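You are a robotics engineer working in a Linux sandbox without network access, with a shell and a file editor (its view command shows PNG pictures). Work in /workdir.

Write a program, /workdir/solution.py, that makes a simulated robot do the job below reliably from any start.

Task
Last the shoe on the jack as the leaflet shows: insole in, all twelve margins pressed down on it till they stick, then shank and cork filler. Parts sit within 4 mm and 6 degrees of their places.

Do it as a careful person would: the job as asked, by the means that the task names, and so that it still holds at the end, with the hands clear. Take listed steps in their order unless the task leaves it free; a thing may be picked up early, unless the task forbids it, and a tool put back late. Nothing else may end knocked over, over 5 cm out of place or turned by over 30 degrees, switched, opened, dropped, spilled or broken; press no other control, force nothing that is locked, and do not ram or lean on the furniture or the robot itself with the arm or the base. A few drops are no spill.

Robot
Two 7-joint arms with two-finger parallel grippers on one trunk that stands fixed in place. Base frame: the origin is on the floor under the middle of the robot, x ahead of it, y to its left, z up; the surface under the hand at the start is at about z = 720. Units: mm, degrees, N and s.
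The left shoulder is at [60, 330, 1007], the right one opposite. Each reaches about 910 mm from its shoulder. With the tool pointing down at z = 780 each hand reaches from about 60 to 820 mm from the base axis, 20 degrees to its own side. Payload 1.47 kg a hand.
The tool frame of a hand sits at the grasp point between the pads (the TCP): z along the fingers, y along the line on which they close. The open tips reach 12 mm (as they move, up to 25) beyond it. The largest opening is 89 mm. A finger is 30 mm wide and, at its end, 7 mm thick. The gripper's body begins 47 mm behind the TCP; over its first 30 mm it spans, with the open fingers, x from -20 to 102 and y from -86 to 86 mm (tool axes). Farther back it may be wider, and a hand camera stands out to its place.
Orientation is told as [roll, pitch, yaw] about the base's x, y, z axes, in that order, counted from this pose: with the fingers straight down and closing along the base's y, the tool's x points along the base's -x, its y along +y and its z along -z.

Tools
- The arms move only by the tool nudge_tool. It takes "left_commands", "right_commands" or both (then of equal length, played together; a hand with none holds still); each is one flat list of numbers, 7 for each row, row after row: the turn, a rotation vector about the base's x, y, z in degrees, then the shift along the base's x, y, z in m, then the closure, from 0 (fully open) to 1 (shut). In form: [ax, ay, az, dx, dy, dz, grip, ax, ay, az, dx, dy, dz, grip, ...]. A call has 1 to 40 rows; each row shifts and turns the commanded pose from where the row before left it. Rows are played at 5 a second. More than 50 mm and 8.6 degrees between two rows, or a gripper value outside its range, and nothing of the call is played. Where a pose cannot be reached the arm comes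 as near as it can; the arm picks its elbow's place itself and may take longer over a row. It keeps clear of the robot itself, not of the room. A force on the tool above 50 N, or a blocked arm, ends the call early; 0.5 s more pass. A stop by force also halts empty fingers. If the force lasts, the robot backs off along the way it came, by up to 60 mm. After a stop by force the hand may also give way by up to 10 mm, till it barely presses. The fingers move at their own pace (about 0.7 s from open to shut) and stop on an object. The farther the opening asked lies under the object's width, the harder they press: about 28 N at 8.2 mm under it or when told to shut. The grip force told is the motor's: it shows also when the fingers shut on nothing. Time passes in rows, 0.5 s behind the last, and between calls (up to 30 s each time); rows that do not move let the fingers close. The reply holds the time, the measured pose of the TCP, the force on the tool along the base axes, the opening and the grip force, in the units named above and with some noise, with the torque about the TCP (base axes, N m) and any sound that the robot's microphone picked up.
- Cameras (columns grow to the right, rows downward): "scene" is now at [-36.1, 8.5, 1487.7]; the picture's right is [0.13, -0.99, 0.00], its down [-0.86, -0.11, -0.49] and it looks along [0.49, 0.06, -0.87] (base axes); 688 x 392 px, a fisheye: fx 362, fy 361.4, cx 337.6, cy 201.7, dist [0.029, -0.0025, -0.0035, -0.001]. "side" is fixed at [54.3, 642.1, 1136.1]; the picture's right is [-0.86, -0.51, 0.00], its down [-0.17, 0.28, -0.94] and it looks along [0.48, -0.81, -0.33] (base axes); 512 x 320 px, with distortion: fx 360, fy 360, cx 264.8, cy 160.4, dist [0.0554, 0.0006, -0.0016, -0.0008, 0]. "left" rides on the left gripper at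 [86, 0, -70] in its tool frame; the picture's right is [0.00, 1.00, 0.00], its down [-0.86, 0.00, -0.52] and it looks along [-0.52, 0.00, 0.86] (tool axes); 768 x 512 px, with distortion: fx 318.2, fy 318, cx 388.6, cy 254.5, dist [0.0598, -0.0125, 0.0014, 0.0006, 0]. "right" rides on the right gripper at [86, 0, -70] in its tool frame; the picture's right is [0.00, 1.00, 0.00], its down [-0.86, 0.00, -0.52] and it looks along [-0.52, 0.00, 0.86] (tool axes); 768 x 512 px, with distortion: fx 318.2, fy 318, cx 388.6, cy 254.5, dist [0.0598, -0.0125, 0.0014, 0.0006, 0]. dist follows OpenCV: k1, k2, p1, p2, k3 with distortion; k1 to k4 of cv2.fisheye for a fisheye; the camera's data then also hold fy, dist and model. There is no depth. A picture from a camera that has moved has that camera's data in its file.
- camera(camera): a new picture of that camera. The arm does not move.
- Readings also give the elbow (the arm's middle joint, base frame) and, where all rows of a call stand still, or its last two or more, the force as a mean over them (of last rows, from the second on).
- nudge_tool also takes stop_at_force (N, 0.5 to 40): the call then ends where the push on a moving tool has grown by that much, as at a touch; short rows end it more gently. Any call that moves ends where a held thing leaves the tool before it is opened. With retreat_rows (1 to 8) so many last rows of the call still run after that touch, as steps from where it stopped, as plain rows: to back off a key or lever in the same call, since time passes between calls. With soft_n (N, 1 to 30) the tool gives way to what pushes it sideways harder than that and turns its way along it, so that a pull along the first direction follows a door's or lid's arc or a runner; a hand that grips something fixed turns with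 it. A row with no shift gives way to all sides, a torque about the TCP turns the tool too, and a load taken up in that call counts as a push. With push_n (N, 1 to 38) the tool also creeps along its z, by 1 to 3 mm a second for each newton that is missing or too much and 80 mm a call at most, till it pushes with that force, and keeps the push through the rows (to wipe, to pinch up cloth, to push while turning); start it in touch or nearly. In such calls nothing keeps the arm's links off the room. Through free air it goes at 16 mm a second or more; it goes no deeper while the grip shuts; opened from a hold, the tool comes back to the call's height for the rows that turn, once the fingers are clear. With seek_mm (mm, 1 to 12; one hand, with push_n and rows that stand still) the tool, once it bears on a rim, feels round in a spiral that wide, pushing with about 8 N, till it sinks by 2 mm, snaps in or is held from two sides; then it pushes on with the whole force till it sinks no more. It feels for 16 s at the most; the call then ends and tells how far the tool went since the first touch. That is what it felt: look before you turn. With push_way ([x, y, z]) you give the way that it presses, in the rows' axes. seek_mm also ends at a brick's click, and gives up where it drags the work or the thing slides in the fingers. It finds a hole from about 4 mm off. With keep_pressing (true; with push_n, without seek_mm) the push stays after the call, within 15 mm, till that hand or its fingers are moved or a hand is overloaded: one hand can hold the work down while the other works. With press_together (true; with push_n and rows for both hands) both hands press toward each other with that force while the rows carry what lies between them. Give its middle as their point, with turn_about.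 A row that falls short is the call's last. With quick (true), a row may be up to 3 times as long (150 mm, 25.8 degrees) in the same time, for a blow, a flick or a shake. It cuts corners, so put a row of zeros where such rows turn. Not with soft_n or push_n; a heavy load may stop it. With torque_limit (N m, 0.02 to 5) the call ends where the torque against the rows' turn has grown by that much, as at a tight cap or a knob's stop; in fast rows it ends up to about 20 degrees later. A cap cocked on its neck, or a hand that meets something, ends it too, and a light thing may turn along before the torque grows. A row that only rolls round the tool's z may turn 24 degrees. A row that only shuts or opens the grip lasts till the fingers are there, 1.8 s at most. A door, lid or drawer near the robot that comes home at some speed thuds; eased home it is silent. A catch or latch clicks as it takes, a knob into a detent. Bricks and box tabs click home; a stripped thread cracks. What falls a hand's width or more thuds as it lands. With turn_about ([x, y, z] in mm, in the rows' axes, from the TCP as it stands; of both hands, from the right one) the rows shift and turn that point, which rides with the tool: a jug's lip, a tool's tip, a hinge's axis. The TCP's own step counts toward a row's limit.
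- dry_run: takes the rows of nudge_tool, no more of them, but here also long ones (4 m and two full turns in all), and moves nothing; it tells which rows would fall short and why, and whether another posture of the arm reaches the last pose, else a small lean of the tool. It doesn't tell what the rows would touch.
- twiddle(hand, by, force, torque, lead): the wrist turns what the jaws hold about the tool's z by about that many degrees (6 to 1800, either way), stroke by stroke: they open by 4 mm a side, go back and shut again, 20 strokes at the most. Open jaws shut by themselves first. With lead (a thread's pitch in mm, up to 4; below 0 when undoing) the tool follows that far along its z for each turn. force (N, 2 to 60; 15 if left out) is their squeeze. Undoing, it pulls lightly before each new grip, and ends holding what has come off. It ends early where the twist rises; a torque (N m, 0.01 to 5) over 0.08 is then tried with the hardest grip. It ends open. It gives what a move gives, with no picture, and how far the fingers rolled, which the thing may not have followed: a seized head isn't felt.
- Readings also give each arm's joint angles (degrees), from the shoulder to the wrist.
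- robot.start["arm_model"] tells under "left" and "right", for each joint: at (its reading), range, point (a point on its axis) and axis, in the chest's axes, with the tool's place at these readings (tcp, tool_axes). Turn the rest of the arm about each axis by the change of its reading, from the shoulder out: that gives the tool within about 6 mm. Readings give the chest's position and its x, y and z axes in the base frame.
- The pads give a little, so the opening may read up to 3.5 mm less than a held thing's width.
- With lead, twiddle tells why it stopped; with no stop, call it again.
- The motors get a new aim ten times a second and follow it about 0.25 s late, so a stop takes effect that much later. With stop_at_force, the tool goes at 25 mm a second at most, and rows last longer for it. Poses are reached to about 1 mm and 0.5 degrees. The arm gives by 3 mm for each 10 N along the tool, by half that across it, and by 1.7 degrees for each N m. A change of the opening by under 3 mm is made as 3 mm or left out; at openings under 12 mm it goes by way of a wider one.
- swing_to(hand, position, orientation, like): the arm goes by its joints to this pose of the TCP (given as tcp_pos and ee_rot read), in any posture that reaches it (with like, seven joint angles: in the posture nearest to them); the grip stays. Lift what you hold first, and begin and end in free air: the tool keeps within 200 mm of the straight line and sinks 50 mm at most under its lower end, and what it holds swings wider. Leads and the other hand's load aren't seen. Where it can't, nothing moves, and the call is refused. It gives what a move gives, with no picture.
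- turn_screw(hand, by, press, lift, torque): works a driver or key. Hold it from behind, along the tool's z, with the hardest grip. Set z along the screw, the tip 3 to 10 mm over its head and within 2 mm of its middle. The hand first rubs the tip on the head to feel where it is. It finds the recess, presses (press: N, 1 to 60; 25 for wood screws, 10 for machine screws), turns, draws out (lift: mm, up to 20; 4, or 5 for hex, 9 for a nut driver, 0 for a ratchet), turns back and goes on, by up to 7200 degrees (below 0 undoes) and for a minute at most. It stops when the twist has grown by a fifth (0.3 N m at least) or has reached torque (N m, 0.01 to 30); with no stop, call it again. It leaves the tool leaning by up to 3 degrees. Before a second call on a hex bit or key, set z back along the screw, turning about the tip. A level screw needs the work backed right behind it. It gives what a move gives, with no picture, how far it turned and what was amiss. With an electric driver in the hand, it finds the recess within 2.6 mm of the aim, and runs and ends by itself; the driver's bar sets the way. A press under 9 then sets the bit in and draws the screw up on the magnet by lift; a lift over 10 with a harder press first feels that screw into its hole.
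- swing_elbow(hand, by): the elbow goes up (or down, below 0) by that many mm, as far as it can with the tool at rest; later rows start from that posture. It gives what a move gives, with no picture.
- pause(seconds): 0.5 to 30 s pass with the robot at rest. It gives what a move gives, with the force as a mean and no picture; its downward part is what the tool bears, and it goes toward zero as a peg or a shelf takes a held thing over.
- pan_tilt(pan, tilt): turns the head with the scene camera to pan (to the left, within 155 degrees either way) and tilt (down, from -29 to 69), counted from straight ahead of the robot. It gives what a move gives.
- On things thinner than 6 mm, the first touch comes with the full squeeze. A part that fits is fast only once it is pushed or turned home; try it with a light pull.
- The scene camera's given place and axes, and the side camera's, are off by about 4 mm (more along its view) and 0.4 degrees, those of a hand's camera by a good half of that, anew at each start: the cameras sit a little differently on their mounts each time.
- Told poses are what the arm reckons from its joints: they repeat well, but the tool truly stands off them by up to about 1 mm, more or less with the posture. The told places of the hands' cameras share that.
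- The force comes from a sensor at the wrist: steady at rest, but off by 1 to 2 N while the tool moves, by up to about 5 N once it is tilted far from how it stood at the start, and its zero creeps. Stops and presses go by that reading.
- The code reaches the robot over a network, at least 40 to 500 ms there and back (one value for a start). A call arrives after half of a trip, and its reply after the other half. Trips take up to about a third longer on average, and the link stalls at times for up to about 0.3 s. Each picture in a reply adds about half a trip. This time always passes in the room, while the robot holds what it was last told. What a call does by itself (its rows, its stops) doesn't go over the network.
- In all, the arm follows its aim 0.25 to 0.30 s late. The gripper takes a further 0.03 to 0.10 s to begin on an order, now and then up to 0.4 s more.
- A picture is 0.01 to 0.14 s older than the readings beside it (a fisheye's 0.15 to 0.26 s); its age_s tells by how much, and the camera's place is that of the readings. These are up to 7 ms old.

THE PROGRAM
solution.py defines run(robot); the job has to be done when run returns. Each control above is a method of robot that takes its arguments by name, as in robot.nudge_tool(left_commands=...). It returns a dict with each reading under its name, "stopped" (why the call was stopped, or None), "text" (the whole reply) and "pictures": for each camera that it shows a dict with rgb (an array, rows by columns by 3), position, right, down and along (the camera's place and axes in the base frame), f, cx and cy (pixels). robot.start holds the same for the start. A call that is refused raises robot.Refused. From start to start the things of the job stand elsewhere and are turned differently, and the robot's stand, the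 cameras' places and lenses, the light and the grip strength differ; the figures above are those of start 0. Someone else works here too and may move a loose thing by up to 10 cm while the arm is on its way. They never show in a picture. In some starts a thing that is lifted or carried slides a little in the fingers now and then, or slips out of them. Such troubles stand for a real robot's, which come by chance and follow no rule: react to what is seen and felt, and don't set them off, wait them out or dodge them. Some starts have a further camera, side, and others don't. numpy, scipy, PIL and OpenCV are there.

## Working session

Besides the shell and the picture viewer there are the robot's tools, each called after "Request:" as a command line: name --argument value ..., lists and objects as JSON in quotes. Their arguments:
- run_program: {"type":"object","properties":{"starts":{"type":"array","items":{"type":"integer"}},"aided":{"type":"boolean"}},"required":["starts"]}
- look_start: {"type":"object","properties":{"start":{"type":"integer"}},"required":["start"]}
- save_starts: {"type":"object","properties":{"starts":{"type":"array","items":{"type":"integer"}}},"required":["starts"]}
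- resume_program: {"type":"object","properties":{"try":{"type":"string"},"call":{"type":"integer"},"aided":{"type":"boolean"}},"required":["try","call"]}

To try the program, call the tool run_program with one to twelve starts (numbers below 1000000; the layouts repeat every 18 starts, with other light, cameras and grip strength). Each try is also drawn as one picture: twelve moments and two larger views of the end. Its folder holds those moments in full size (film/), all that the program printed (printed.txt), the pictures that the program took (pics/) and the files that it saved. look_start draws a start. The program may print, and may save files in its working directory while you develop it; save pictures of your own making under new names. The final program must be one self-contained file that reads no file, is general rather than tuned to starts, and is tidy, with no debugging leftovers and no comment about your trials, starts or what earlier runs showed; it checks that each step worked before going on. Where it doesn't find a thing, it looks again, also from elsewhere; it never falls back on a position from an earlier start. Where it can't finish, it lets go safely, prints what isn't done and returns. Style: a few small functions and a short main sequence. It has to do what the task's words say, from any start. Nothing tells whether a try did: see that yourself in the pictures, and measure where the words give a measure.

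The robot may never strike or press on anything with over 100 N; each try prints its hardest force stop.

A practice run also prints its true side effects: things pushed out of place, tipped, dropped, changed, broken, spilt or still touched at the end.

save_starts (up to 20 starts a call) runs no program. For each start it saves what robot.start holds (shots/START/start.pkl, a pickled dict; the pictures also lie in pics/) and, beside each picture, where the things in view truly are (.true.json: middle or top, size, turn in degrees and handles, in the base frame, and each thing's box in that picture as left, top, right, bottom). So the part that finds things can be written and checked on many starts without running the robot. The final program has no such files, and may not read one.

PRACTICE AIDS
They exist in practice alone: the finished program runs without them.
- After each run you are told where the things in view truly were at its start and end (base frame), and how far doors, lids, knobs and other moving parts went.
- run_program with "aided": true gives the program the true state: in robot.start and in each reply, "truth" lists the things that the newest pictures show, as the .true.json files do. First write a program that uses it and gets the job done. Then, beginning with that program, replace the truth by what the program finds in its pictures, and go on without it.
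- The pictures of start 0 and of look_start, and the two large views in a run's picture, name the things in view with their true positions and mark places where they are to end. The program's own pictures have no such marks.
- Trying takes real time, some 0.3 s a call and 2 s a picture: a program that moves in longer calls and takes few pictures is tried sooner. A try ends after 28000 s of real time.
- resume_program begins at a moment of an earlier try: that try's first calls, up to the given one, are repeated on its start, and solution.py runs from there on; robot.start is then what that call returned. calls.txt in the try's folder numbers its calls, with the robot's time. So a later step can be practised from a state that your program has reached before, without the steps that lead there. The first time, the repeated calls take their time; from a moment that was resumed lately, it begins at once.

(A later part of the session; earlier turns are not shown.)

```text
truly, parts that move: jack shoe inner heel corner margin turns from 0 (shut) to 102 (open) degrees: 102 at the start, -0 to 102 on the way, 0.5 at the end; jack shoe inner quarter margin turns from 0 (shut) to 102 (open) degrees: 102 at the start, -0 to 102.1 on the way, 0.5 at the end; jack shoe heel back margin turns from 0 (shut) to 102 (open) degrees: 102 at the start, -0 to 102 on the way, 0.5 at the end; jack shoe inner waist margin turns from 0 (shut) to 102 (open) degrees: 102 at the start, -0 to 117.9 on the way, 0.5 at the end; jack shoe outer heel corner margin turns from 0 (shut) to 102 (open) degrees: 102 at the start, -0 to 102 on the way, 0.5 at the end; jack shoe outer quarter margin turns from 0 (shut) to 102 (open) degrees: 102 at the start, -0 to 102 on the way, 0.5 at the end; jack shoe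 inner ball margin turns from 0 (shut) to 102 (open) degrees: 102 at the start, -0 to 102 on the way, 0.5 at the end; jack shoe outer waist margin turns from 0 (shut) to 102 (open) degrees: 102 at the start, -0 to 112.6 on the way, 0.5 at the end

start 120011: the program ran to its end; ended at 427 s after 233 calls; force stops 0; side effects: none; picture: runs/067_start120011/film.png
truly, at the start (base frame, mm): riveted insole board middle [466.0, 224.0, 754.0], turned -22.0 degrees; wooden shank middle [323.0, 6.0, 752.0], turned -28.0 degrees; cork filler middle [452.0, -63.0, 752.0], turned -28.0 degrees; jack shoe outer waist margin middle [443.0, 35.0, 847.0], turned to 102.0 degrees (shut 0.0, open 102.0); jack shoe outer ball margin middle [514.0, 26.0, 848.0], turned to 102.0 degrees (shut 0.0, open 102.0); jack shoe outer quarter margin middle [378.0, 39.0, 846.0], turned to 102.0 degrees (shut 0.0, open 102.0); jack shoe outer toe margin middle [575.0, 42.0, 847.0], turned to 102.0 degrees (shut 0.0, open 102.0); jack shoe outer heel corner margin middle [334.0, 45.0, 847.0], turned to 102.0 degrees (shut 0.0, open 102.0); jack shoe inner waist margin middle [443.0, 108.0, 848.0], turned to 102.0 degrees (shut 0.0, open 102.0); jack shoe inner quarter margin middle [379.0, 109.0, 847.0], turned to 102.0 degrees (shut 0.0, open 102.0); jack shoe inner ball margin middle [512.0, 122.0, 849.0], turned to 102.0 degrees (shut 0.0, open 102.0); jack shoe heel back margin middle [316.0, 75.0, 847.0], turned to 102.0 degrees (shut 0.0, open 102.0); jack shoe toe tip margin middle [608.0, 78.0, 846.0], turned to 102.0 degrees (shut 0.0, open 102.0); jack shoe inner heel corner margin middle [334.0, 106.0, 847.0], turned to 102.0 degrees (shut 0.0, open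 102.0); jack shoe inner toe margin middle [575.0, 114.0, 847.0], turned to 102.0 degrees (shut 0.0, open 102.0); filler rest middle [393.0, -31.0, 735.0], turned -28.0 degrees
truly, at the end (base frame, mm): riveted insole board middle [464.0, 75.0, 838.0], turned -1.0 degrees; wooden shank middle [426.0, 73.0, 839.0], turned -1.0 degrees; cork filler middle [534.0, 73.0, 839.0], turned 0.0 degrees; jack shoe inner heel corner margin middle [341.0, 93.0, 839.0], turned to 0.5 degrees (shut 0.0, open 102.0); jack shoe inner quarter margin middle [378.0, 96.0, 839.0], turned to 0.5 degrees (shut 0.0, open 102.0); jack shoe heel back margin middle [330.0, 75.0, 839.0], turned to 0.5 degrees (shut 0.0, open 102.0); jack shoe inner waist margin middle [444.0, 93.0, 839.0], turned to 0.5 degrees (shut 0.0, open 102.0); jack shoe outer heel corner margin middle [341.0, 57.0, 839.0], turned to 0.5 degrees (shut 0.0, open 102.0); jack shoe outer quarter margin middle [379.0, 52.0, 839.0], turned to 0.6 degrees (shut 0.0, open 102.0); jack shoe inner ball margin middle [515.0, 107.0, 839.0], turned to 0.6 degrees (shut 0.0, open 102.0); insole rest middle [466.0, 225.0, 735.0], turned -22.0 degrees; jack shoe outer waist margin middle [444.0, 48.0, 839.0], turned to 0.5 degrees (shut 0.0, open 102.0); jack shoe inner toe margin middle [570.0, 102.0, 839.0], turned to 0.5 degrees (shut 0.0, open 102.0); jack shoe outer ball margin middle [514.0, 41.0, 839.0], turned to 0.5 degrees (shut 0.0, open 102.0); jack shoe toe tip margin middle [596.0, 78.0, 839.0], turned to 0.5 degrees (shut 0.0, open 102.0); jack shoe outer toe margin middle [570.0, 53.0, 839.0], turned to 0.5 degrees (shut 0.0, open 102.0)
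truly, parts that move: jack shoe outer waist margin turns from 0 (shut) to 102 (open) degrees: 102 at the start, -0 to 116.4 on the way, 0.5 at the end; jack shoe outer ball margin turns from 0 (shut) to 102 (open) degrees: 102 at the start, -0 to 102 on the way, 0.5 at the end; jack shoe outer quarter margin turns from 0 (shut) to 102 (open) degrees: 102 at the start, -0 to 102 on the way, 0.6 at the end; jack shoe outer toe margin turns from 0 (shut) to 102 (open) degrees: 102 at the start, -0 to 102 on the way, 0.5 at the end; jack shoe outer heel corner margin turns from 0 (shut) to 102 (open) degrees: 102 at the start, -0 to 102 on the way, 0.5 at the end; jack shoe inner waist margin turns from 0 (shut) to 102 (open) degrees: 102 at the start, -0 to 113.6 on the way, 0.5 at the end; jack shoe inner quarter margin turns from 0 (shut) to 102 (open) degrees: 102 at the start, -0 to 102 on the way, 0.5 at the end; jack shoe inner ball margin turns from 0 (shut) to 102 (open) degrees: 102 at the start, -0 to 102 on the way, 0.6 at the end

start 120012: the program ran to its end; ended at 377 s after 231 calls; force stops 0; side effects: none; picture: runs/067_start120012/film.png
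truly, at the start (base frame, mm): riveted insole board middle [417.0, 139.0, 754.0], turned -27.0 degrees; wooden shank middle [350.0, -152.0, 752.0], turned 4.0 degrees; cork filler middle [496.0, -141.0, 752.0], turned 4.0 degrees; jack shoe inner waist margin middle [393.0, 8.0, 848.0], turned to 102.0 degrees (shut 0.0, open 102.0); jack shoe inner quarter margin middle [329.0, 9.0, 847.0], turned to 102.0 degrees (shut 0.0, open 102.0); jack shoe inner ball margin middle [462.0, 22.0, 849.0], turned to 102.0 degrees (shut 0.0, open 102.0); jack shoe inner heel corner margin middle [284.0, 6.0, 847.0], turned to 102.0 degrees (shut 0.0, open 102.0); jack shoe outer waist margin middle [393.0, -65.0, 847.0], turned to 102.0 degrees (shut 0.0, open 102.0); jack shoe outer quarter margin middle [328.0, -61.0, 846.0], turned to 102.0 degrees (shut 0.0, open 102.0); jack shoe inner toe margin middle [525.0, 14.0, 847.0], turned to 102.0 degrees (shut 0.0, open 102.0); jack shoe heel back margin middle [266.0, -25.0, 847.0], turned to 102.0 degrees (shut 0.0, open 102.0); jack shoe outer heel corner margin middle [284.0, -55.0, 847.0], turned to 102.0 degrees (shut 0.0, open 102.0); jack shoe outer ball margin middle [464.0, -74.0, 848.0], turned to 102.0 degrees (shut 0.0, open 102.0); jack shoe outer toe margin middle [525.0, -58.0, 847.0], turned to 102.0 degrees (shut 0.0, open 102.0); jack shoe toe tip margin middle [558.0, -22.0, 846.0], turned to 102.0 degrees (shut 0.0, open 102.0); filler rest middle [430.0, -146.0, 735.0], turned 4.0 degrees
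truly, at the end (base frame, mm): riveted insole board middle [412.0, -25.0, 838.0], turned -1.0 degrees; wooden shank middle [375.0, -27.0, 839.0], turned -1.0 degrees; cork filler middle [484.0, -28.0, 839.0], turned -1.0 degrees; jack shoe outer quarter margin middle [329.0, -48.0, 839.0], turned to 0.5 degrees (shut 0.0, open 102.0); jack shoe outer waist margin middle [394.0, -52.0, 839.0], turned to 0.5 degrees (shut 0.0, open 102.0); jack shoe outer heel corner margin middle [291.0, -43.0, 839.0], turned to 0.5 degrees (shut 0.0, open 102.0); jack shoe outer ball margin middle [464.0, -59.0, 839.0], turned to 0.5 degrees (shut 0.0, open 102.0); jack shoe heel back margin middle [280.0, -25.0, 839.0], turned to 0.5 degrees (shut 0.0, open 102.0); filler rest middle [431.0, -152.0, 735.0], turned 3.0 degrees; insole rest middle [418.0, 139.0, 735.0], turned -27.0 degrees; lasted black shoe middle [515.0, 590.0, 786.0], turned -90.0 degrees; jack shoe inner heel corner margin middle [291.0, -7.0, 839.0], turned to 0.5 degrees (shut 0.0, open 102.0); jack shoe inner quarter margin middle [328.0, -4.0, 839.0], turned to 0.5 degrees (shut 0.0, open 102.0); jack shoe inner waist margin middle [394.0, -7.0, 839.0], turned to 0.5 degrees (shut 0.0, open 102.0); jack shoe outer toe margin middle [520.0, -47.0, 839.0], turned to 0.6 degrees (shut 0.0, open 102.0); jack shoe inner ball margin middle [465.0, 7.0, 839.0], turned to 0.5 degrees (shut 0.0, open 102.0)
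truly, parts that move: jack shoe inner waist margin turns from 0 (shut) to 102 (open) degrees: 102 at the start, -0 to 109.1 on the way, 0.5 at the end; jack shoe inner quarter margin turns from 0 (shut) to 102 (open) degrees: 102 at the start, -0 to 102 on the way, 0.5 at the end; jack shoe inner ball margin turns from 0 (shut) to 102 (open) degrees: 102 at the start, -0 to 102 on the way, 0.5 at the end; jack shoe inner heel corner margin turns from 0 (shut) to 102 (open) degrees: 102 at the start, -0 to 102 on the way, 0.5 at the end; jack shoe outer waist margin turns from 0 (shut) to 102 (open) degrees: 102 at the start, -0 to 105.6 on the way, 0.5 at the end; jack shoe outer quarter margin turns from 0 (shut) to 102 (open) degrees: 102 at the start, -0 to 102 on the way, 0.5 at the end; jack shoe inner toe margin turns from 0 (shut) to 102 (open) degrees: 102 at the start, -0 to 102 on the way, 0.5 at the end; jack shoe heel back margin turns from 0 (shut) to 102 (open) degrees: 102 at the start, -0 to 102 on the way, 0.5 at the end

start 120013: the program ran to its end; ended at 393 s after 247 calls; force stops 0; side effects: none; picture: runs/067_start120013/film.png
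truly, at the start (base frame, mm): riveted insole board middle [731.0, 107.0, 754.0], turned -30.0 degrees; wooden shank middle [475.0, -101.0, 752.0], turned -16.0 degrees; cork filler middle [616.0, -143.0, 752.0], turned -16.0 degrees; jack shoe heel back margin middle [524.0, 77.0, 847.0], turned to 102.0 degrees (shut 0.0, open 102.0); jack shoe outer heel corner margin middle [515.0, 43.0, 847.0], turned to 102.0 degrees (shut 0.0, open 102.0); jack shoe inner heel corner margin middle [558.0, 86.0, 847.0], turned to 102.0 degrees (shut 0.0, open 102.0); jack shoe outer quarter margin middle [543.0, 7.0, 846.0], turned to 102.0 degrees (shut 0.0, open 102.0); jack shoe inner quarter margin middle [593.0, 57.0, 847.0], turned to 102.0 degrees (shut 0.0, open 102.0); jack shoe outer waist margin middle [585.0, -41.0, 847.0], turned to 102.0 degrees (shut 0.0, open 102.0); jack shoe outer ball margin middle [629.0, -98.0, 848.0], turned to 102.0 degrees (shut 0.0, open 102.0); jack shoe outer toe margin middle [684.0, -130.0, 847.0], turned to 102.0 degrees (shut 0.0, open 102.0); jack shoe inner waist margin middle [637.0, 10.0, 848.0], turned to 102.0 degrees (shut 0.0, open 102.0); filler rest middle [552.0, -124.0, 735.0], turned -16.0 degrees; jack shoe toe tip margin middle [732.0, -128.0, 846.0], turned to 102.0 degrees (shut 0.0, open 102.0); jack shoe inner ball margin middle [696.0, -29.0, 849.0], turned to 102.0 degrees (shut 0.0, open 102.0); jack shoe inner toe margin middle [735.0, -79.0, 847.0], turned to 102.0 degrees (shut 0.0, open 102.0)
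truly, at the end (base frame, mm): riveted insole board middle [627.0, -26.0, 838.0], turned -45.0 degrees; wooden shank middle [599.0, -1.0, 839.0], turned -45.0 degrees; cork filler middle [678.0, -78.0, 839.0], turned -45.0 degrees; jack shoe heel back margin middle [534.0, 67.0, 839.0], turned to 0.5 degrees (shut 0.0, open 102.0); jack shoe inner heel corner margin middle [554.0, 72.0, 839.0], turned to 0.5 degrees (shut 0.0, open 102.0); jack shoe outer heel corner margin middle [528.0, 46.0, 839.0], turned to 0.5 degrees (shut 0.0, open 102.0); filler rest middle [526.0, -129.0, 735.0], turned -16.0 degrees
truly, parts that move: jack shoe heel back margin turns from 0 (shut) to 102 (open) degrees: 102 at the start, -0 to 102 on the way, 0.5 at the end; jack shoe outer heel corner margin turns from 0 (shut) to 102 (open) degrees: 102 at the start, -0 to 103.1 on the way, 0.5 at the end; jack shoe inner heel corner margin turns from 0 (shut) to 102 (open) degrees: 102 at the start, -0 to 102 on the way, 0.5 at the end; jack shoe outer quarter margin turns from 0 (shut) to 102 (open) degrees: 102 at the start, -0 to 102 on the way, 0.5 at the end; jack shoe inner quarter margin turns from 0 (shut) to 102 (open) degrees: 102 at the start, -0 to 102 on the way, 0.5 at the end; jack shoe outer waist margin turns from 0 (shut) to 102 (open) degrees: 102 at the start, -0 to 102 on the way, 0.5 at the end; jack shoe outer ball margin turns from 0 (shut) to 102 (open) degrees: 102 at the start, -0 to 102 on the way, 0.5 at the end; jack shoe outer toe margin turns from 0 (shut) to 102 (open) degrees: 102 at the start, -0 to 102 on the way, 0.5 at the end

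start 120015: the program ran to its end; ended at 361 s after 223 calls; force stops 0; side effects: none; picture: runs/067_start120015/film.png
truly, at the start (base frame, mm): riveted insole board middle [591.0, 155.0, 754.0], turned -25.0 degrees; wooden shank middle [511.0, -79.0, 752.0], turned -33.0 degrees; cork filler middle [635.0, -160.0, 752.0], turned -33.0 degrees; jack shoe inner heel corner margin middle [434.0, 56.0, 847.0], turned to 102.0 degrees (shut 0.0, open 102.0); jack shoe outer heel corner margin middle [434.0, -5.0, 847.0], turned to 102.0 degrees (shut 0.0, open 102.0); jack shoe outer quarter margin middle [478.0, -11.0, 846.0], turned to 102.0 degrees (shut 0.0, open 102.0); jack shoe inner quarter margin middle [479.0, 60.0, 847.0], turned to 102.0 degrees (shut 0.0, open 102.0); jack shoe heel back margin middle [416.0, 25.0, 847.0], turned to 102.0 degrees (shut 0.0, open 102.0); jack shoe outer waist margin middle [543.0, -15.0, 847.0], turned to 102.0 degrees (shut 0.0, open 102.0); jack shoe inner waist margin middle [543.0, 58.0, 848.0], turned to 102.0 degrees (shut 0.0, open 102.0); jack shoe outer ball margin middle [614.0, -24.0, 848.0], turned to 102.0 degrees (shut 0.0, open 102.0); jack shoe inner ball margin middle [612.0, 72.0, 849.0], turned to 102.0 degrees (shut 0.0, open 102.0); filler rest middle [579.0, -123.0, 735.0], turned -33.0 degrees; jack shoe outer toe margin middle [675.0, -8.0, 847.0], turned to 102.0 degrees (shut 0.0, open 102.0); insole rest middle [591.0, 156.0, 735.0], turned -25.0 degrees; jack shoe inner toe margin middle [675.0, 64.0, 847.0], turned to 102.0 degrees (shut 0.0, open 102.0)
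truly, at the end (base frame, mm): riveted insole board middle [563.0, 25.0, 838.0], turned 0.0 degrees; wooden shank middle [527.0, 23.0, 839.0], turned 0.0 degrees; cork filler middle [635.0, 25.0, 839.0], turned 0.0 degrees; jack shoe inner heel corner margin middle [441.0, 43.0, 839.0], turned to 0.5 degrees (shut 0.0, open 102.0); jack shoe inner quarter margin middle [478.0, 46.0, 839.0], turned to 0.6 degrees (shut 0.0, open 102.0); jack shoe heel back margin middle [430.0, 25.0, 839.0], turned to 0.5 degrees (shut 0.0, open 102.0); jack shoe outer heel corner margin middle [441.0, 7.0, 839.0], turned to 0.5 degrees (shut 0.0, open 102.0); jack shoe inner waist margin middle [544.0, 43.0, 839.0], turned to 0.5 degrees (shut 0.0, open 102.0); jack shoe outer quarter margin middle [479.0, 2.0, 839.0], turned to 0.5 degrees (shut 0.0, open 102.0)
truly, parts that move: jack shoe inner heel corner margin turns from 0 (shut) to 102 (open) degrees: 102 at the start, -0 to 102 on the way, 0.5 at the end; jack shoe outer heel corner margin turns from 0 (shut) to 102 (open) degrees: 102 at the start, -0 to 102 on the way, 0.5 at the end; jack shoe outer quarter margin turns from 0 (shut) to 102 (open) degrees: 102 at the start, -0 to 102 on the way, 0.5 at the end; jack shoe inner quarter margin turns from 0 (shut) to 102 (open) degrees: 102 at the start, -0 to 102 on the way, 0.6 at the end; jack shoe heel back margin turns from 0 (shut) to 102 (open) degrees: 102 at the start, -0 to 102 on the way, 0.5 at the end; jack shoe outer waist margin turns from 0 (shut) to 102 (open) degrees: 102 at the start, -0 to 115.9 on the way, 0.5 at the end; jack shoe inner waist margin turns from 0 (shut) to 102 (open) degrees: 102 at the start, -0 to 112.7 on the way, 0.5 at the end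; jack shoe outer ball margin turns from 0 (shut) to 102 (open) degrees: 102 at the start, -0 to 102 on the way, 0.5 at the end

start 120017: the program ran to its end; ended at 367 s after 231 calls; force stops 0; side effects: none; picture: runs/067_start120017/film.png
truly, at the start (base frame, mm): riveted insole board middle [348.0, 202.0, 754.0], turned -26.0 degrees; wooden shank middle [333.0, -71.0, 752.0], turned -31.0 degrees; cork filler middle [459.0, -147.0, 752.0], turned -31.0 degrees; jack shoe inner quarter margin middle [329.0, 59.0, 847.0], turned to 102.0 degrees (shut 0.0, open 102.0); jack shoe inner waist margin middle [393.0, 58.0, 848.0], turned to 102.0 degrees (shut 0.0, open 102.0); jack shoe outer waist margin middle [393.0, -15.0, 847.0], turned to 102.0 degrees (shut 0.0, open 102.0); jack shoe outer quarter margin middle [328.0, -11.0, 846.0], turned to 102.0 degrees (shut 0.0, open 102.0); jack shoe inner heel corner margin middle [284.0, 56.0, 847.0], turned to 102.0 degrees (shut 0.0, open 102.0); jack shoe outer ball margin middle [464.0, -24.0, 848.0], turned to 102.0 degrees (shut 0.0, open 102.0); jack shoe inner ball margin middle [462.0, 72.0, 849.0], turned to 102.0 degrees (shut 0.0, open 102.0); jack shoe outer heel corner margin middle [284.0, -5.0, 847.0], turned to 102.0 degrees (shut 0.0, open 102.0); jack shoe heel back margin middle [266.0, 25.0, 847.0], turned to 102.0 degrees (shut 0.0, open 102.0); jack shoe outer toe margin middle [525.0, -8.0, 847.0], turned to 102.0 degrees (shut 0.0, open 102.0); jack shoe inner toe margin middle [525.0, 64.0, 847.0], turned to 102.0 degrees (shut 0.0, open 102.0); jack shoe toe tip margin middle [558.0, 28.0, 846.0], turned to 102.0 degrees (shut 0.0, open 102.0); insole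 rest middle [348.0, 203.0, 735.0], turned -26.0 degrees
truly, at the end (base frame, mm): riveted insole board middle [412.0, 25.0, 838.0], turned 0.0 degrees; wooden shank middle [375.0, 23.0, 839.0], turned 0.0 degrees; cork filler middle [485.0, 22.0, 839.0], turned 0.0 degrees; insole rest middle [348.0, 203.0, 735.0], turned -26.0 degrees; jack shoe inner quarter margin middle [328.0, 46.0, 839.0], turned to 0.5 degrees (shut 0.0, open 102.0); jack shoe inner heel corner margin middle [291.0, 43.0, 839.0], turned to 0.5 degrees (shut 0.0, open 102.0); jack shoe inner waist margin middle [394.0, 43.0, 839.0], turned to 0.5 degrees (shut 0.0, open 102.0); jack shoe inner ball margin middle [465.0, 57.0, 839.0], turned to 0.5 degrees (shut 0.0, open 102.0); jack shoe heel back margin middle [280.0, 25.0, 839.0], turned to 0.5 degrees (shut 0.0, open 102.0); filler rest middle [404.0, -118.0, 735.0], turned -31.0 degrees; jack shoe outer heel corner margin middle [291.0, 7.0, 839.0], turned to 0.5 degrees (shut 0.0, open 102.0); jack shoe outer quarter margin middle [329.0, 2.0, 839.0], turned to 0.6 degrees (shut 0.0, open 102.0); jack shoe inner toe margin middle [520.0, 52.0, 839.0], turned to 0.5 degrees (shut 0.0, open 102.0); jack shoe outer waist margin middle [394.0, -2.0, 839.0], turned to 0.5 degrees (shut 0.0, open 102.0); jack shoe outer ball margin middle [464.0, -9.0, 839.0], turned to 0.5 degrees (shut 0.0, open 102.0); lasted black shoe middle [515.0, 640.0, 786.0], turned -90.0 degrees
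truly, parts that move: jack shoe inner quarter margin turns from 0 (shut) to 102 (open) degrees: 102 at the start, -0 to 102 on the way, 0.5 at the end; jack shoe inner waist margin turns from 0 (shut) to 102 (open) degrees: 102 at the start, -0 to 108.6 on the way, 0.5 at the end; jack shoe outer waist margin turns from 0 (shut) to 102 (open) degrees: 102 at the start, -0 to 107 on the way, 0.5 at the end; jack shoe outer quarter margin turns from 0 (shut) to 102 (open) degrees: 102 at the start, -0 to 102 on the way, 0.6 at the end; jack shoe inner heel corner margin turns from 0 (shut) to 102 (open) degrees: 102 at the start, -0 to 102 on the way, 0.5 at the end; jack shoe outer ball margin turns from 0 (shut) to 102 (open) degrees: 102 at the start, -0 to 102 on the way, 0.5 at the end; jack shoe inner ball margin turns from 0 (shut) to 102 (open) degrees: 102 at the start, -0 to 102 on the way, 0.5 at the end; jack shoe outer heel corner margin turns from 0 (shut) to 102 (open) degrees: 102 at the start, -0 to 102 on the way, 0.5 at the end

start 120018: the program ran to its end; ended at 406 s after 242 calls; force stops 0; side effects: none; picture: runs/067_start120018/film.png
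truly, at the start (base frame, mm): riveted insole board middle [586.0, 17.0, 754.0], turned -38.0 degrees; wooden shank middle [361.0, -118.0, 752.0], turned -22.0 degrees; cork filler middle [497.0, -174.0, 752.0], turned -22.0 degrees; jack shoe inner heel corner margin middle [488.0, 15.0, 847.0], turned to 102.0 degrees (shut 0.0, open 102.0); jack shoe heel back margin middle [453.0, 6.0, 847.0], turned to 102.0 degrees (shut 0.0, open 102.0); jack shoe outer heel corner margin middle [445.0, -28.0, 847.0], turned to 102.0 degrees (shut 0.0, open 102.0); jack shoe inner quarter margin middle [522.0, -14.0, 847.0], turned to 102.0 degrees (shut 0.0, open 102.0); jack shoe outer quarter margin middle [472.0, -63.0, 846.0], turned to 102.0 degrees (shut 0.0, open 102.0); jack shoe inner waist margin middle [566.0, -61.0, 848.0], turned to 102.0 degrees (shut 0.0, open 102.0); jack shoe outer waist margin middle [515.0, -111.0, 847.0], turned to 102.0 degrees (shut 0.0, open 102.0); jack shoe outer ball margin middle [559.0, -168.0, 848.0], turned to 102.0 degrees (shut 0.0, open 102.0); jack shoe inner ball margin middle [625.0, -99.0, 849.0], turned to 102.0 degrees (shut 0.0, open 102.0); jack shoe outer toe margin middle [613.0, -201.0, 847.0], turned to 102.0 degrees (shut 0.0, open 102.0); insole rest middle [586.0, 18.0, 735.0], turned -38.0 degrees; jack shoe toe tip margin middle [662.0, -198.0, 846.0], turned to 102.0 degrees (shut 0.0, open 102.0); filler rest middle [435.0, -149.0, 735.0], turned -22.0 degrees
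truly, at the end (base frame, mm): riveted insole board middle [557.0, -96.0, 838.0], turned -45.0 degrees; wooden shank middle [529.0, -72.0, 839.0], turned -45.0 degrees; cork filler middle [607.0, -150.0, 839.0], turned -45.0 degrees; jack shoe outer ball margin middle [569.0, -158.0, 839.0], turned to 0.5 degrees (shut 0.0, open 102.0); jack shoe outer waist margin middle [525.0, -103.0, 839.0], turned to 0.5 degrees (shut 0.0, open 102.0); filler rest middle [427.0, -151.0, 735.0], turned -22.0 degrees; jack shoe outer toe margin middle [617.0, -189.0, 839.0], turned to 0.5 degrees (shut 0.0, open 102.0); jack shoe outer quarter margin middle [481.0, -55.0, 839.0], turned to 0.5 degrees (shut 0.0, open 102.0); jack shoe outer heel corner margin middle [458.0, -24.0, 839.0], turned to 0.5 degrees (shut 0.0, open 102.0); jack shoe inner waist margin middle [557.0, -72.0, 839.0], turned to 0.5 degrees (shut 0.0, open 102.0); jack shoe toe tip margin middle [653.0, -189.0, 839.0], turned to 0.5 degrees (shut 0.0, open 102.0); jack shoe heel back margin middle [463.0, -4.0, 839.0], turned to 0.5 degrees (shut 0.0, open 102.0); jack shoe inner ball margin middle [617.0, -112.0, 839.0], turned to 0.5 degrees (shut 0.0, open 102.0); jack shoe inner quarter margin middle [512.0, -22.0, 839.0], turned to 0.5 degrees (shut 0.0, open 102.0); jack shoe inner toe margin middle [652.0, -155.0, 839.0], turned to 0.5 degrees (shut 0.0, open 102.0); jack shoe inner heel corner margin middle [483.0, 2.0, 839.0], turned to 0.5 degrees (shut 0.0, open 102.0)
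truly, parts that move: jack shoe inner heel corner margin turns from 0 (shut) to 102 (open) degrees: 102 at the start, -0 to 102 on the way, 0.5 at the end; jack shoe heel back margin turns from 0 (shut) to 102 (open) degrees: 102 at the start, -0 to 102 on the way, 0.5 at the end; jack shoe outer heel corner margin turns from 0 (shut) to 102 (open) degrees: 102 at the start, -0 to 105.8 on the way, 0.5 at the end; jack shoe inner quarter margin turns from 0 (shut) to 102 (open) degrees: 102 at the start, -0 to 102 on the way, 0.5 at the end; jack shoe outer quarter margin turns from 0 (shut) to 102 (open) degrees: 102 at the start, -0 to 102 on the way, 0.5 at the end; jack shoe inner waist margin turns from 0 (shut) to 102 (open) degrees: 102 at the start, -0 to 102 on the way, 0.5 at the end; jack shoe outer waist margin turns from 0 (shut) to 102 (open) degrees: 102 at the start, -0 to 102 on the way, 0.5 at the end; jack shoe outer ball margin turns from 0 (shut) to 102 (open) degrees: 102 at the start, -0 to 102 on the way, 0.5 at the end

start 120019: the program ran to its end; ended at 389 s after 239 calls; force stops 0; side effects: none; picture: runs/067_start120019/film.png
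truly, at the start (base frame, mm): riveted insole board middle [372.0, 64.0, 754.0], turned -3.0 degrees; wooden shank middle [262.0, -201.0, 752.0], turned -6.0 degrees; cork filler middle [408.0, -217.0, 752.0], turned -6.0 degrees; jack shoe inner ball margin middle [462.0, 22.0, 849.0], turned to 102.0 degrees (shut 0.0, open 102.0); jack shoe inner toe margin middle [525.0, 14.0, 847.0], turned to 102.0 degrees (shut 0.0, open 102.0); jack shoe inner waist margin middle [393.0, 8.0, 848.0], turned to 102.0 degrees (shut 0.0, open 102.0); jack shoe outer ball margin middle [464.0, -74.0, 848.0], turned to 102.0 degrees (shut 0.0, open 102.0); jack shoe toe tip margin middle [558.0, -22.0, 846.0], turned to 102.0 degrees (shut 0.0, open 102.0); jack shoe outer toe margin middle [525.0, -58.0, 847.0], turned to 102.0 degrees (shut 0.0, open 102.0); jack shoe outer waist margin middle [393.0, -65.0, 847.0], turned to 102.0 degrees (shut 0.0, open 102.0); jack shoe inner quarter margin middle [329.0, 9.0, 847.0], turned to 102.0 degrees (shut 0.0, open 102.0); jack shoe outer quarter margin middle [328.0, -61.0, 846.0], turned to 102.0 degrees (shut 0.0, open 102.0); jack shoe inner heel corner margin middle [284.0, 6.0, 847.0], turned to 102.0 degrees (shut 0.0, open 102.0); jack shoe outer heel corner margin middle [284.0, -55.0, 847.0], turned to 102.0 degrees (shut 0.0, open 102.0); jack shoe heel back margin middle [266.0, -25.0, 847.0], turned to 102.0 degrees (shut 0.0, open 102.0); insole rest middle [372.0, 64.0, 735.0], turned -3.0 degrees
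truly, at the end (base frame, mm): riveted insole board middle [411.0, -25.0, 838.0], turned 0.0 degrees; wooden shank middle [374.0, -27.0, 839.0], turned 0.0 degrees; cork filler middle [485.0, -26.0, 839.0], turned 0.0 degrees; filler rest middle [342.0, -210.0, 735.0], turned -6.0 degrees; jack shoe outer quarter margin middle [329.0, -48.0, 839.0], turned to 0.5 degrees (shut 0.0, open 102.0); jack shoe outer waist margin middle [394.0, -52.0, 839.0], turned to 0.5 degrees (shut 0.0, open 102.0); jack shoe outer heel corner margin middle [291.0, -43.0, 839.0], turned to 0.5 degrees (shut 0.0, open 102.0); jack shoe outer ball margin middle [464.0, -59.0, 839.0], turned to 0.5 degrees (shut 0.0, open 102.0); jack shoe heel back margin middle [280.0, -25.0, 839.0], turned to 0.5 degrees (shut 0.0, open 102.0); lasted black shoe middle [515.0, 590.0, 786.0], turned -90.0 degrees; jack shoe inner heel corner margin middle [291.0, -7.0, 839.0], turned to 0.5 degrees (shut 0.0, open 102.0); jack shoe inner quarter margin middle [328.0, -4.0, 839.0], turned to 0.5 degrees (shut 0.0, open 102.0); jack shoe inner waist margin middle [394.0, -7.0, 839.0], turned to 0.5 degrees (shut 0.0, open 102.0); jack shoe outer toe margin middle [520.0, -47.0, 839.0], turned to 0.5 degrees (shut 0.0, open 102.0); jack shoe inner ball margin middle [465.0, 7.0, 839.0], turned to 0.5 degrees (shut 0.0, open 102.0); soling cradle middle [515.0, 590.0, 754.0], turned -90.0 degrees
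truly, parts that move: jack shoe inner ball margin turns from 0 (shut) to 102 (open) degrees: 102 at the start, -0 to 102 on the way, 0.5 at the end; jack shoe inner toe margin turns from 0 (shut) to 102 (open) degrees: 102 at the start, -0 to 102 on the way, 0.5 at the end; jack shoe inner waist margin turns from 0 (shut) to 102 (open) degrees: 102 at the start, -0 to 102 on the way, 0.5 at the end; jack shoe outer ball margin turns from 0 (shut) to 102 (open) degrees: 102 at the start, -0 to 102 on the way, 0.5 at the end; jack shoe toe tip margin turns from 0 (shut) to 102 (open) degrees: 102 at the start, -0 to 102 on the way, 0.5 at the end; jack shoe outer toe margin turns from 0 (shut) to 102 (open) degrees: 102 at the start, -0 to 102 on the way, 0.5 at the end; jack shoe outer waist margin turns from 0 (shut) to 102 (open) degrees: 102 at the start, -0 to 102 on the way, 0.5 at the end; jack shoe inner quarter margin turns from 0 (shut) to 102 (open) degrees: 102 at the start, -0 to 102 on the way, 0.5 at the end

start 120021: the program ran to its end; ended at 390 s after 230 calls; force stops 0; side effects: none; picture: runs/067_start120021/film.png
truly, at the start (base frame, mm): riveted insole board middle [417.0, 132.0, 754.0], turned 7.0 degrees; wooden shank middle [397.0, -172.0, 752.0], turned -16.0 degrees; cork filler middle [538.0, -214.0, 752.0], turned -16.0 degrees; jack shoe outer waist margin middle [443.0, -115.0, 847.0], turned to 102.0 degrees (shut 0.0, open 102.0); jack shoe outer ball margin middle [514.0, -124.0, 848.0], turned to 102.0 degrees (shut 0.0, open 102.0); jack shoe outer quarter margin middle [379.0, -111.0, 846.0], turned to 102.0 degrees (shut 0.0, open 102.0); jack shoe outer heel corner margin middle [334.0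, -105.0, 847.0], turned to 102.0 degrees (shut 0.0, open 102.0); jack shoe outer toe margin middle [575.0, -108.0, 847.0], turned to 102.0 degrees (shut 0.0, open 102.0); jack shoe inner quarter margin middle [379.0, -41.0, 847.0], turned to 102.0 degrees (shut 0.0, open 102.0); jack shoe inner heel corner margin middle [334.0, -44.0, 847.0], turned to 102.0 degrees (shut 0.0, open 102.0); jack shoe inner waist margin middle [443.0, -42.0, 848.0], turned to 102.0 degrees (shut 0.0, open 102.0); jack shoe heel back margin middle [316.0, -75.0, 847.0], turned to 102.0 degrees (shut 0.0, open 102.0); jack shoe inner ball margin middle [512.0, -28.0, 849.0], turned to 102.0 degrees (shut 0.0, open 102.0); filler rest middle [474.0, -194.0, 735.0], turned -16.0 degrees; jack shoe toe tip margin middle [608.0, -72.0, 846.0], turned to 102.0 degrees (shut 0.0, open 102.0); jack shoe inner toe margin middle [575.0, -36.0, 847.0], turned to 102.0 degrees (shut 0.0, open 102.0)
truly, at the end (base frame, mm): riveted insole board middle [462.0, -75.0, 838.0], turned -1.0 degrees; wooden shank middle [425.0, -78.0, 839.0], turned -1.0 degrees; cork filler middle [535.0, -75.0, 839.0], turned 0.0 degrees; jack shoe outer quarter margin middle [379.0, -98.0, 839.0], turned to 0.5 degrees (shut 0.0, open 102.0); jack shoe outer heel corner margin middle [341.0, -93.0, 839.0], turned to 0.5 degrees (shut 0.0, open 102.0); jack shoe outer waist margin middle [444.0, -102.0, 839.0], turned to 0.5 degrees (shut 0.0, open 102.0); jack shoe heel back margin middle [330.0, -75.0, 839.0], turned to 0.5 degrees (shut 0.0, open 102.0); jack shoe inner heel corner margin middle [341.0, -57.0, 839.0], turned to 0.6 degrees (shut 0.0, open 102.0); jack shoe inner quarter margin middle [378.0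, -54.0, 839.0], turned to 0.6 degrees (shut 0.0, open 102.0); jack shoe outer ball margin middle [514.0, -109.0, 839.0], turned to 0.5 degrees (shut 0.0, open 102.0); jack shoe inner waist margin middle [444.0, -57.0, 839.0], turned to 0.5 degrees (shut 0.0, open 102.0); filler rest middle [478.0, -196.0, 735.0], turned -17.0 degrees; insole rest middle [417.0, 132.0, 735.0], turned 7.0 degrees; lasted black shoe middle [565.0, 540.0, 786.0], turned -90.0 degrees; jack shoe outer toe margin middle [570.0, -97.0, 839.0], turned to 0.5 degrees (shut 0.0, open 102.0); jack shoe inner ball margin middle [515.0, -43.0, 839.0], turned to 0.5 degrees (shut 0.0, open 102.0)
truly, parts that move: jack shoe outer waist margin turns from 0 (shut) to 102 (open) degrees: 102 at the start, -0 to 107.3 on the way, 0.5 at the end; jack shoe outer ball margin turns from 0 (shut) to 102 (open) degrees: 102 at the start, -0 to 102 on the way, 0.5 at the end; jack shoe outer quarter margin turns from 0 (shut) to 102 (open) degrees: 102 at the start, -0 to 102 on the way, 0.5 at the end; jack shoe outer heel corner margin turns from 0 (shut) to 102 (open) degrees: 102 at the start, -0 to 102 on the way, 0.5 at the end; jack shoe outer toe margin turns from 0 (shut) to 102 (open) degrees: 102 at the start, -0 to 102.2 on the way, 0.5 at the end; jack shoe inner quarter margin turns from 0 (shut) to 102 (open) degrees: 102 at the start, -0 to 102 on the way, 0.6 at the end; jack shoe inner heel corner margin turns from 0 (shut) to 102 (open) degrees: 102 at the start, -0 to 102 on the way, 0.6 at the end; jack shoe inner waist margin turns from 0 (shut) to 102 (open) degrees: 102 at the start, -0 to 109.8 on the way, 0.5 at the end

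start 120023: the program ran to its end; ended at 347 s after 217 calls; force stops 0; side effects: none; picture: runs/067_start120023/film.png
truly, at the start (base frame, mm): riveted insole board middle [445.0, 53.0, 754.0], turned -6.0 degrees; wooden shank middle [330.0, -318.0, 752.0], turned 14.0 degrees; cork filler middle [473.0, -283.0, 752.0], turned 14.0 degrees; jack shoe inner quarter margin middle [379.0, -91.0, 847.0], turned to 102.0 degrees (shut 0.0, open 102.0); jack shoe inner waist margin middle [443.0, -93.0, 848.0], turned to 102.0 degrees (shut 0.0, open 102.0); jack shoe inner heel corner margin middle [334.0, -94.0, 847.0], turned to 102.0 degrees (shut 0.0, open 102.0); jack shoe inner ball margin middle [512.0, -78.0, 849.0], turned to 102.0 degrees (shut 0.0, open 102.0); jack shoe heel back margin middle [316.0, -125.0, 847.0], turned to 102.0 degrees (shut 0.0, open 102.0); jack shoe outer quarter margin middle [378.0, -161.0, 846.0], turned to 102.0 degrees (shut 0.0, open 102.0); jack shoe outer heel corner margin middle [334.0, -155.0, 847.0], turned to 102.0 degrees (shut 0.0, open 102.0); jack shoe outer waist margin middle [443.0, -165.0, 847.0], turned to 102.0 degrees (shut 0.0, open 102.0); jack shoe inner toe margin middle [575.0, -86.0, 847.0], turned to 102.0 degrees (shut 0.0, open 102.0); jack shoe outer ball margin middle [514.0, -174.0, 848.0], turned to 102.0 degrees (shut 0.0, open 102.0); insole rest middle [445.0, 54.0, 735.0], turned -6.0 degrees; jack shoe outer toe margin middle [575.0, -159.0, 847.0], turned to 102.0 degrees (shut 0.0, open 102.0); jack shoe toe tip margin middle [608.0, -122.0, 846.0], turned to 102.0 degrees (shut 0.0, open 102.0)
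truly, at the end (base frame, mm): riveted insole board middle [461.0, -126.0, 838.0], turned -1.0 degrees; wooden shank middle [425.0, -128.0, 839.0], turned -1.0 degrees; cork filler middle [535.0, -126.0, 839.0], turned 0.0 degrees; jack shoe outer heel corner margin middle [341.0, -143.0, 839.0], turned to 0.6 degrees (shut 0.0, open 102.0); jack shoe outer quarter margin middle [379.0, -149.0, 839.0], turned to 0.5 degrees (shut 0.0, open 102.0); jack shoe heel back margin middle [330.0, -125.0, 839.0], turned to 0.5 degrees (shut 0.0, open 102.0); jack shoe outer waist margin middle [444.0, -152.0, 839.0], turned to 0.5 degrees (shut 0.0, open 102.0); jack shoe inner heel corner margin middle [341.0, -107.0, 839.0], turned to 0.5 degrees (shut 0.0, open 102.0); jack shoe inner quarter margin middle [378.0, -104.0, 839.0], turned to 0.6 degrees (shut 0.0, open 102.0); filler rest middle [408.0, -299.0, 735.0], turned 14.0 degrees; jack shoe outer ball margin middle [514.0, -160.0, 839.0], turned to 0.5 degrees (shut 0.0, open 102.0); jack shoe inner waist margin middle [444.0, -107.0, 839.0], turned to 0.5 degrees (shut 0.0, open 102.0); lasted black shoe middle [565.0, 490.0, 786.0], turned -90.0 degrees; jack shoe outer toe margin middle [570.0, -147.0, 839.0], turned to 0.5 degrees (shut 0.0, open 102.0); jack shoe inner ball margin middle [515.0, -93.0, 839.0], turned to 0.5 degrees (shut 0.0, open 102.0); jack shoe inner toe margin middle [570.0, -98.0, 839.0], turned to 0.5 degrees (shut 0.0, open 102.0)
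truly, parts that move: jack shoe inner quarter margin turns from 0 (shut) to 102 (open) degrees: 102 at the start, -0 to 102 on the way, 0.6 at the end; jack shoe inner waist margin turns from 0 (shut) to 102 (open) degrees: 102 at the start, -0 to 107 on the way, 0.5 at the end; jack shoe inner heel corner margin turns from 0 (shut) to 102 (open) degrees: 102 at the start, -0 to 102 on the way, 0.5 at the end; jack shoe inner ball margin turns from 0 (shut) to 102 (open) degrees: 102 at the start, -0 to 102 on the way, 0.5 at the end; jack shoe heel back margin turns from 0 (shut) to 102 (open) degrees: 102 at the start, -0 to 102 on the way, 0.5 at the end; jack shoe outer quarter margin turns from 0 (shut) to 102 (open) degrees: 102 at the start, -0 to 102 on the way, 0.5 at the end; jack shoe outer heel corner margin turns from 0 (shut) to 102 (open) degrees: 102 at the start, -0 to 102 on the way, 0.6 at the end; jack shoe outer waist margin turns from 0 (shut) to 102 (open) degrees: 102 at the start, -0 to 106.1 on the way, 0.5 at the end
```

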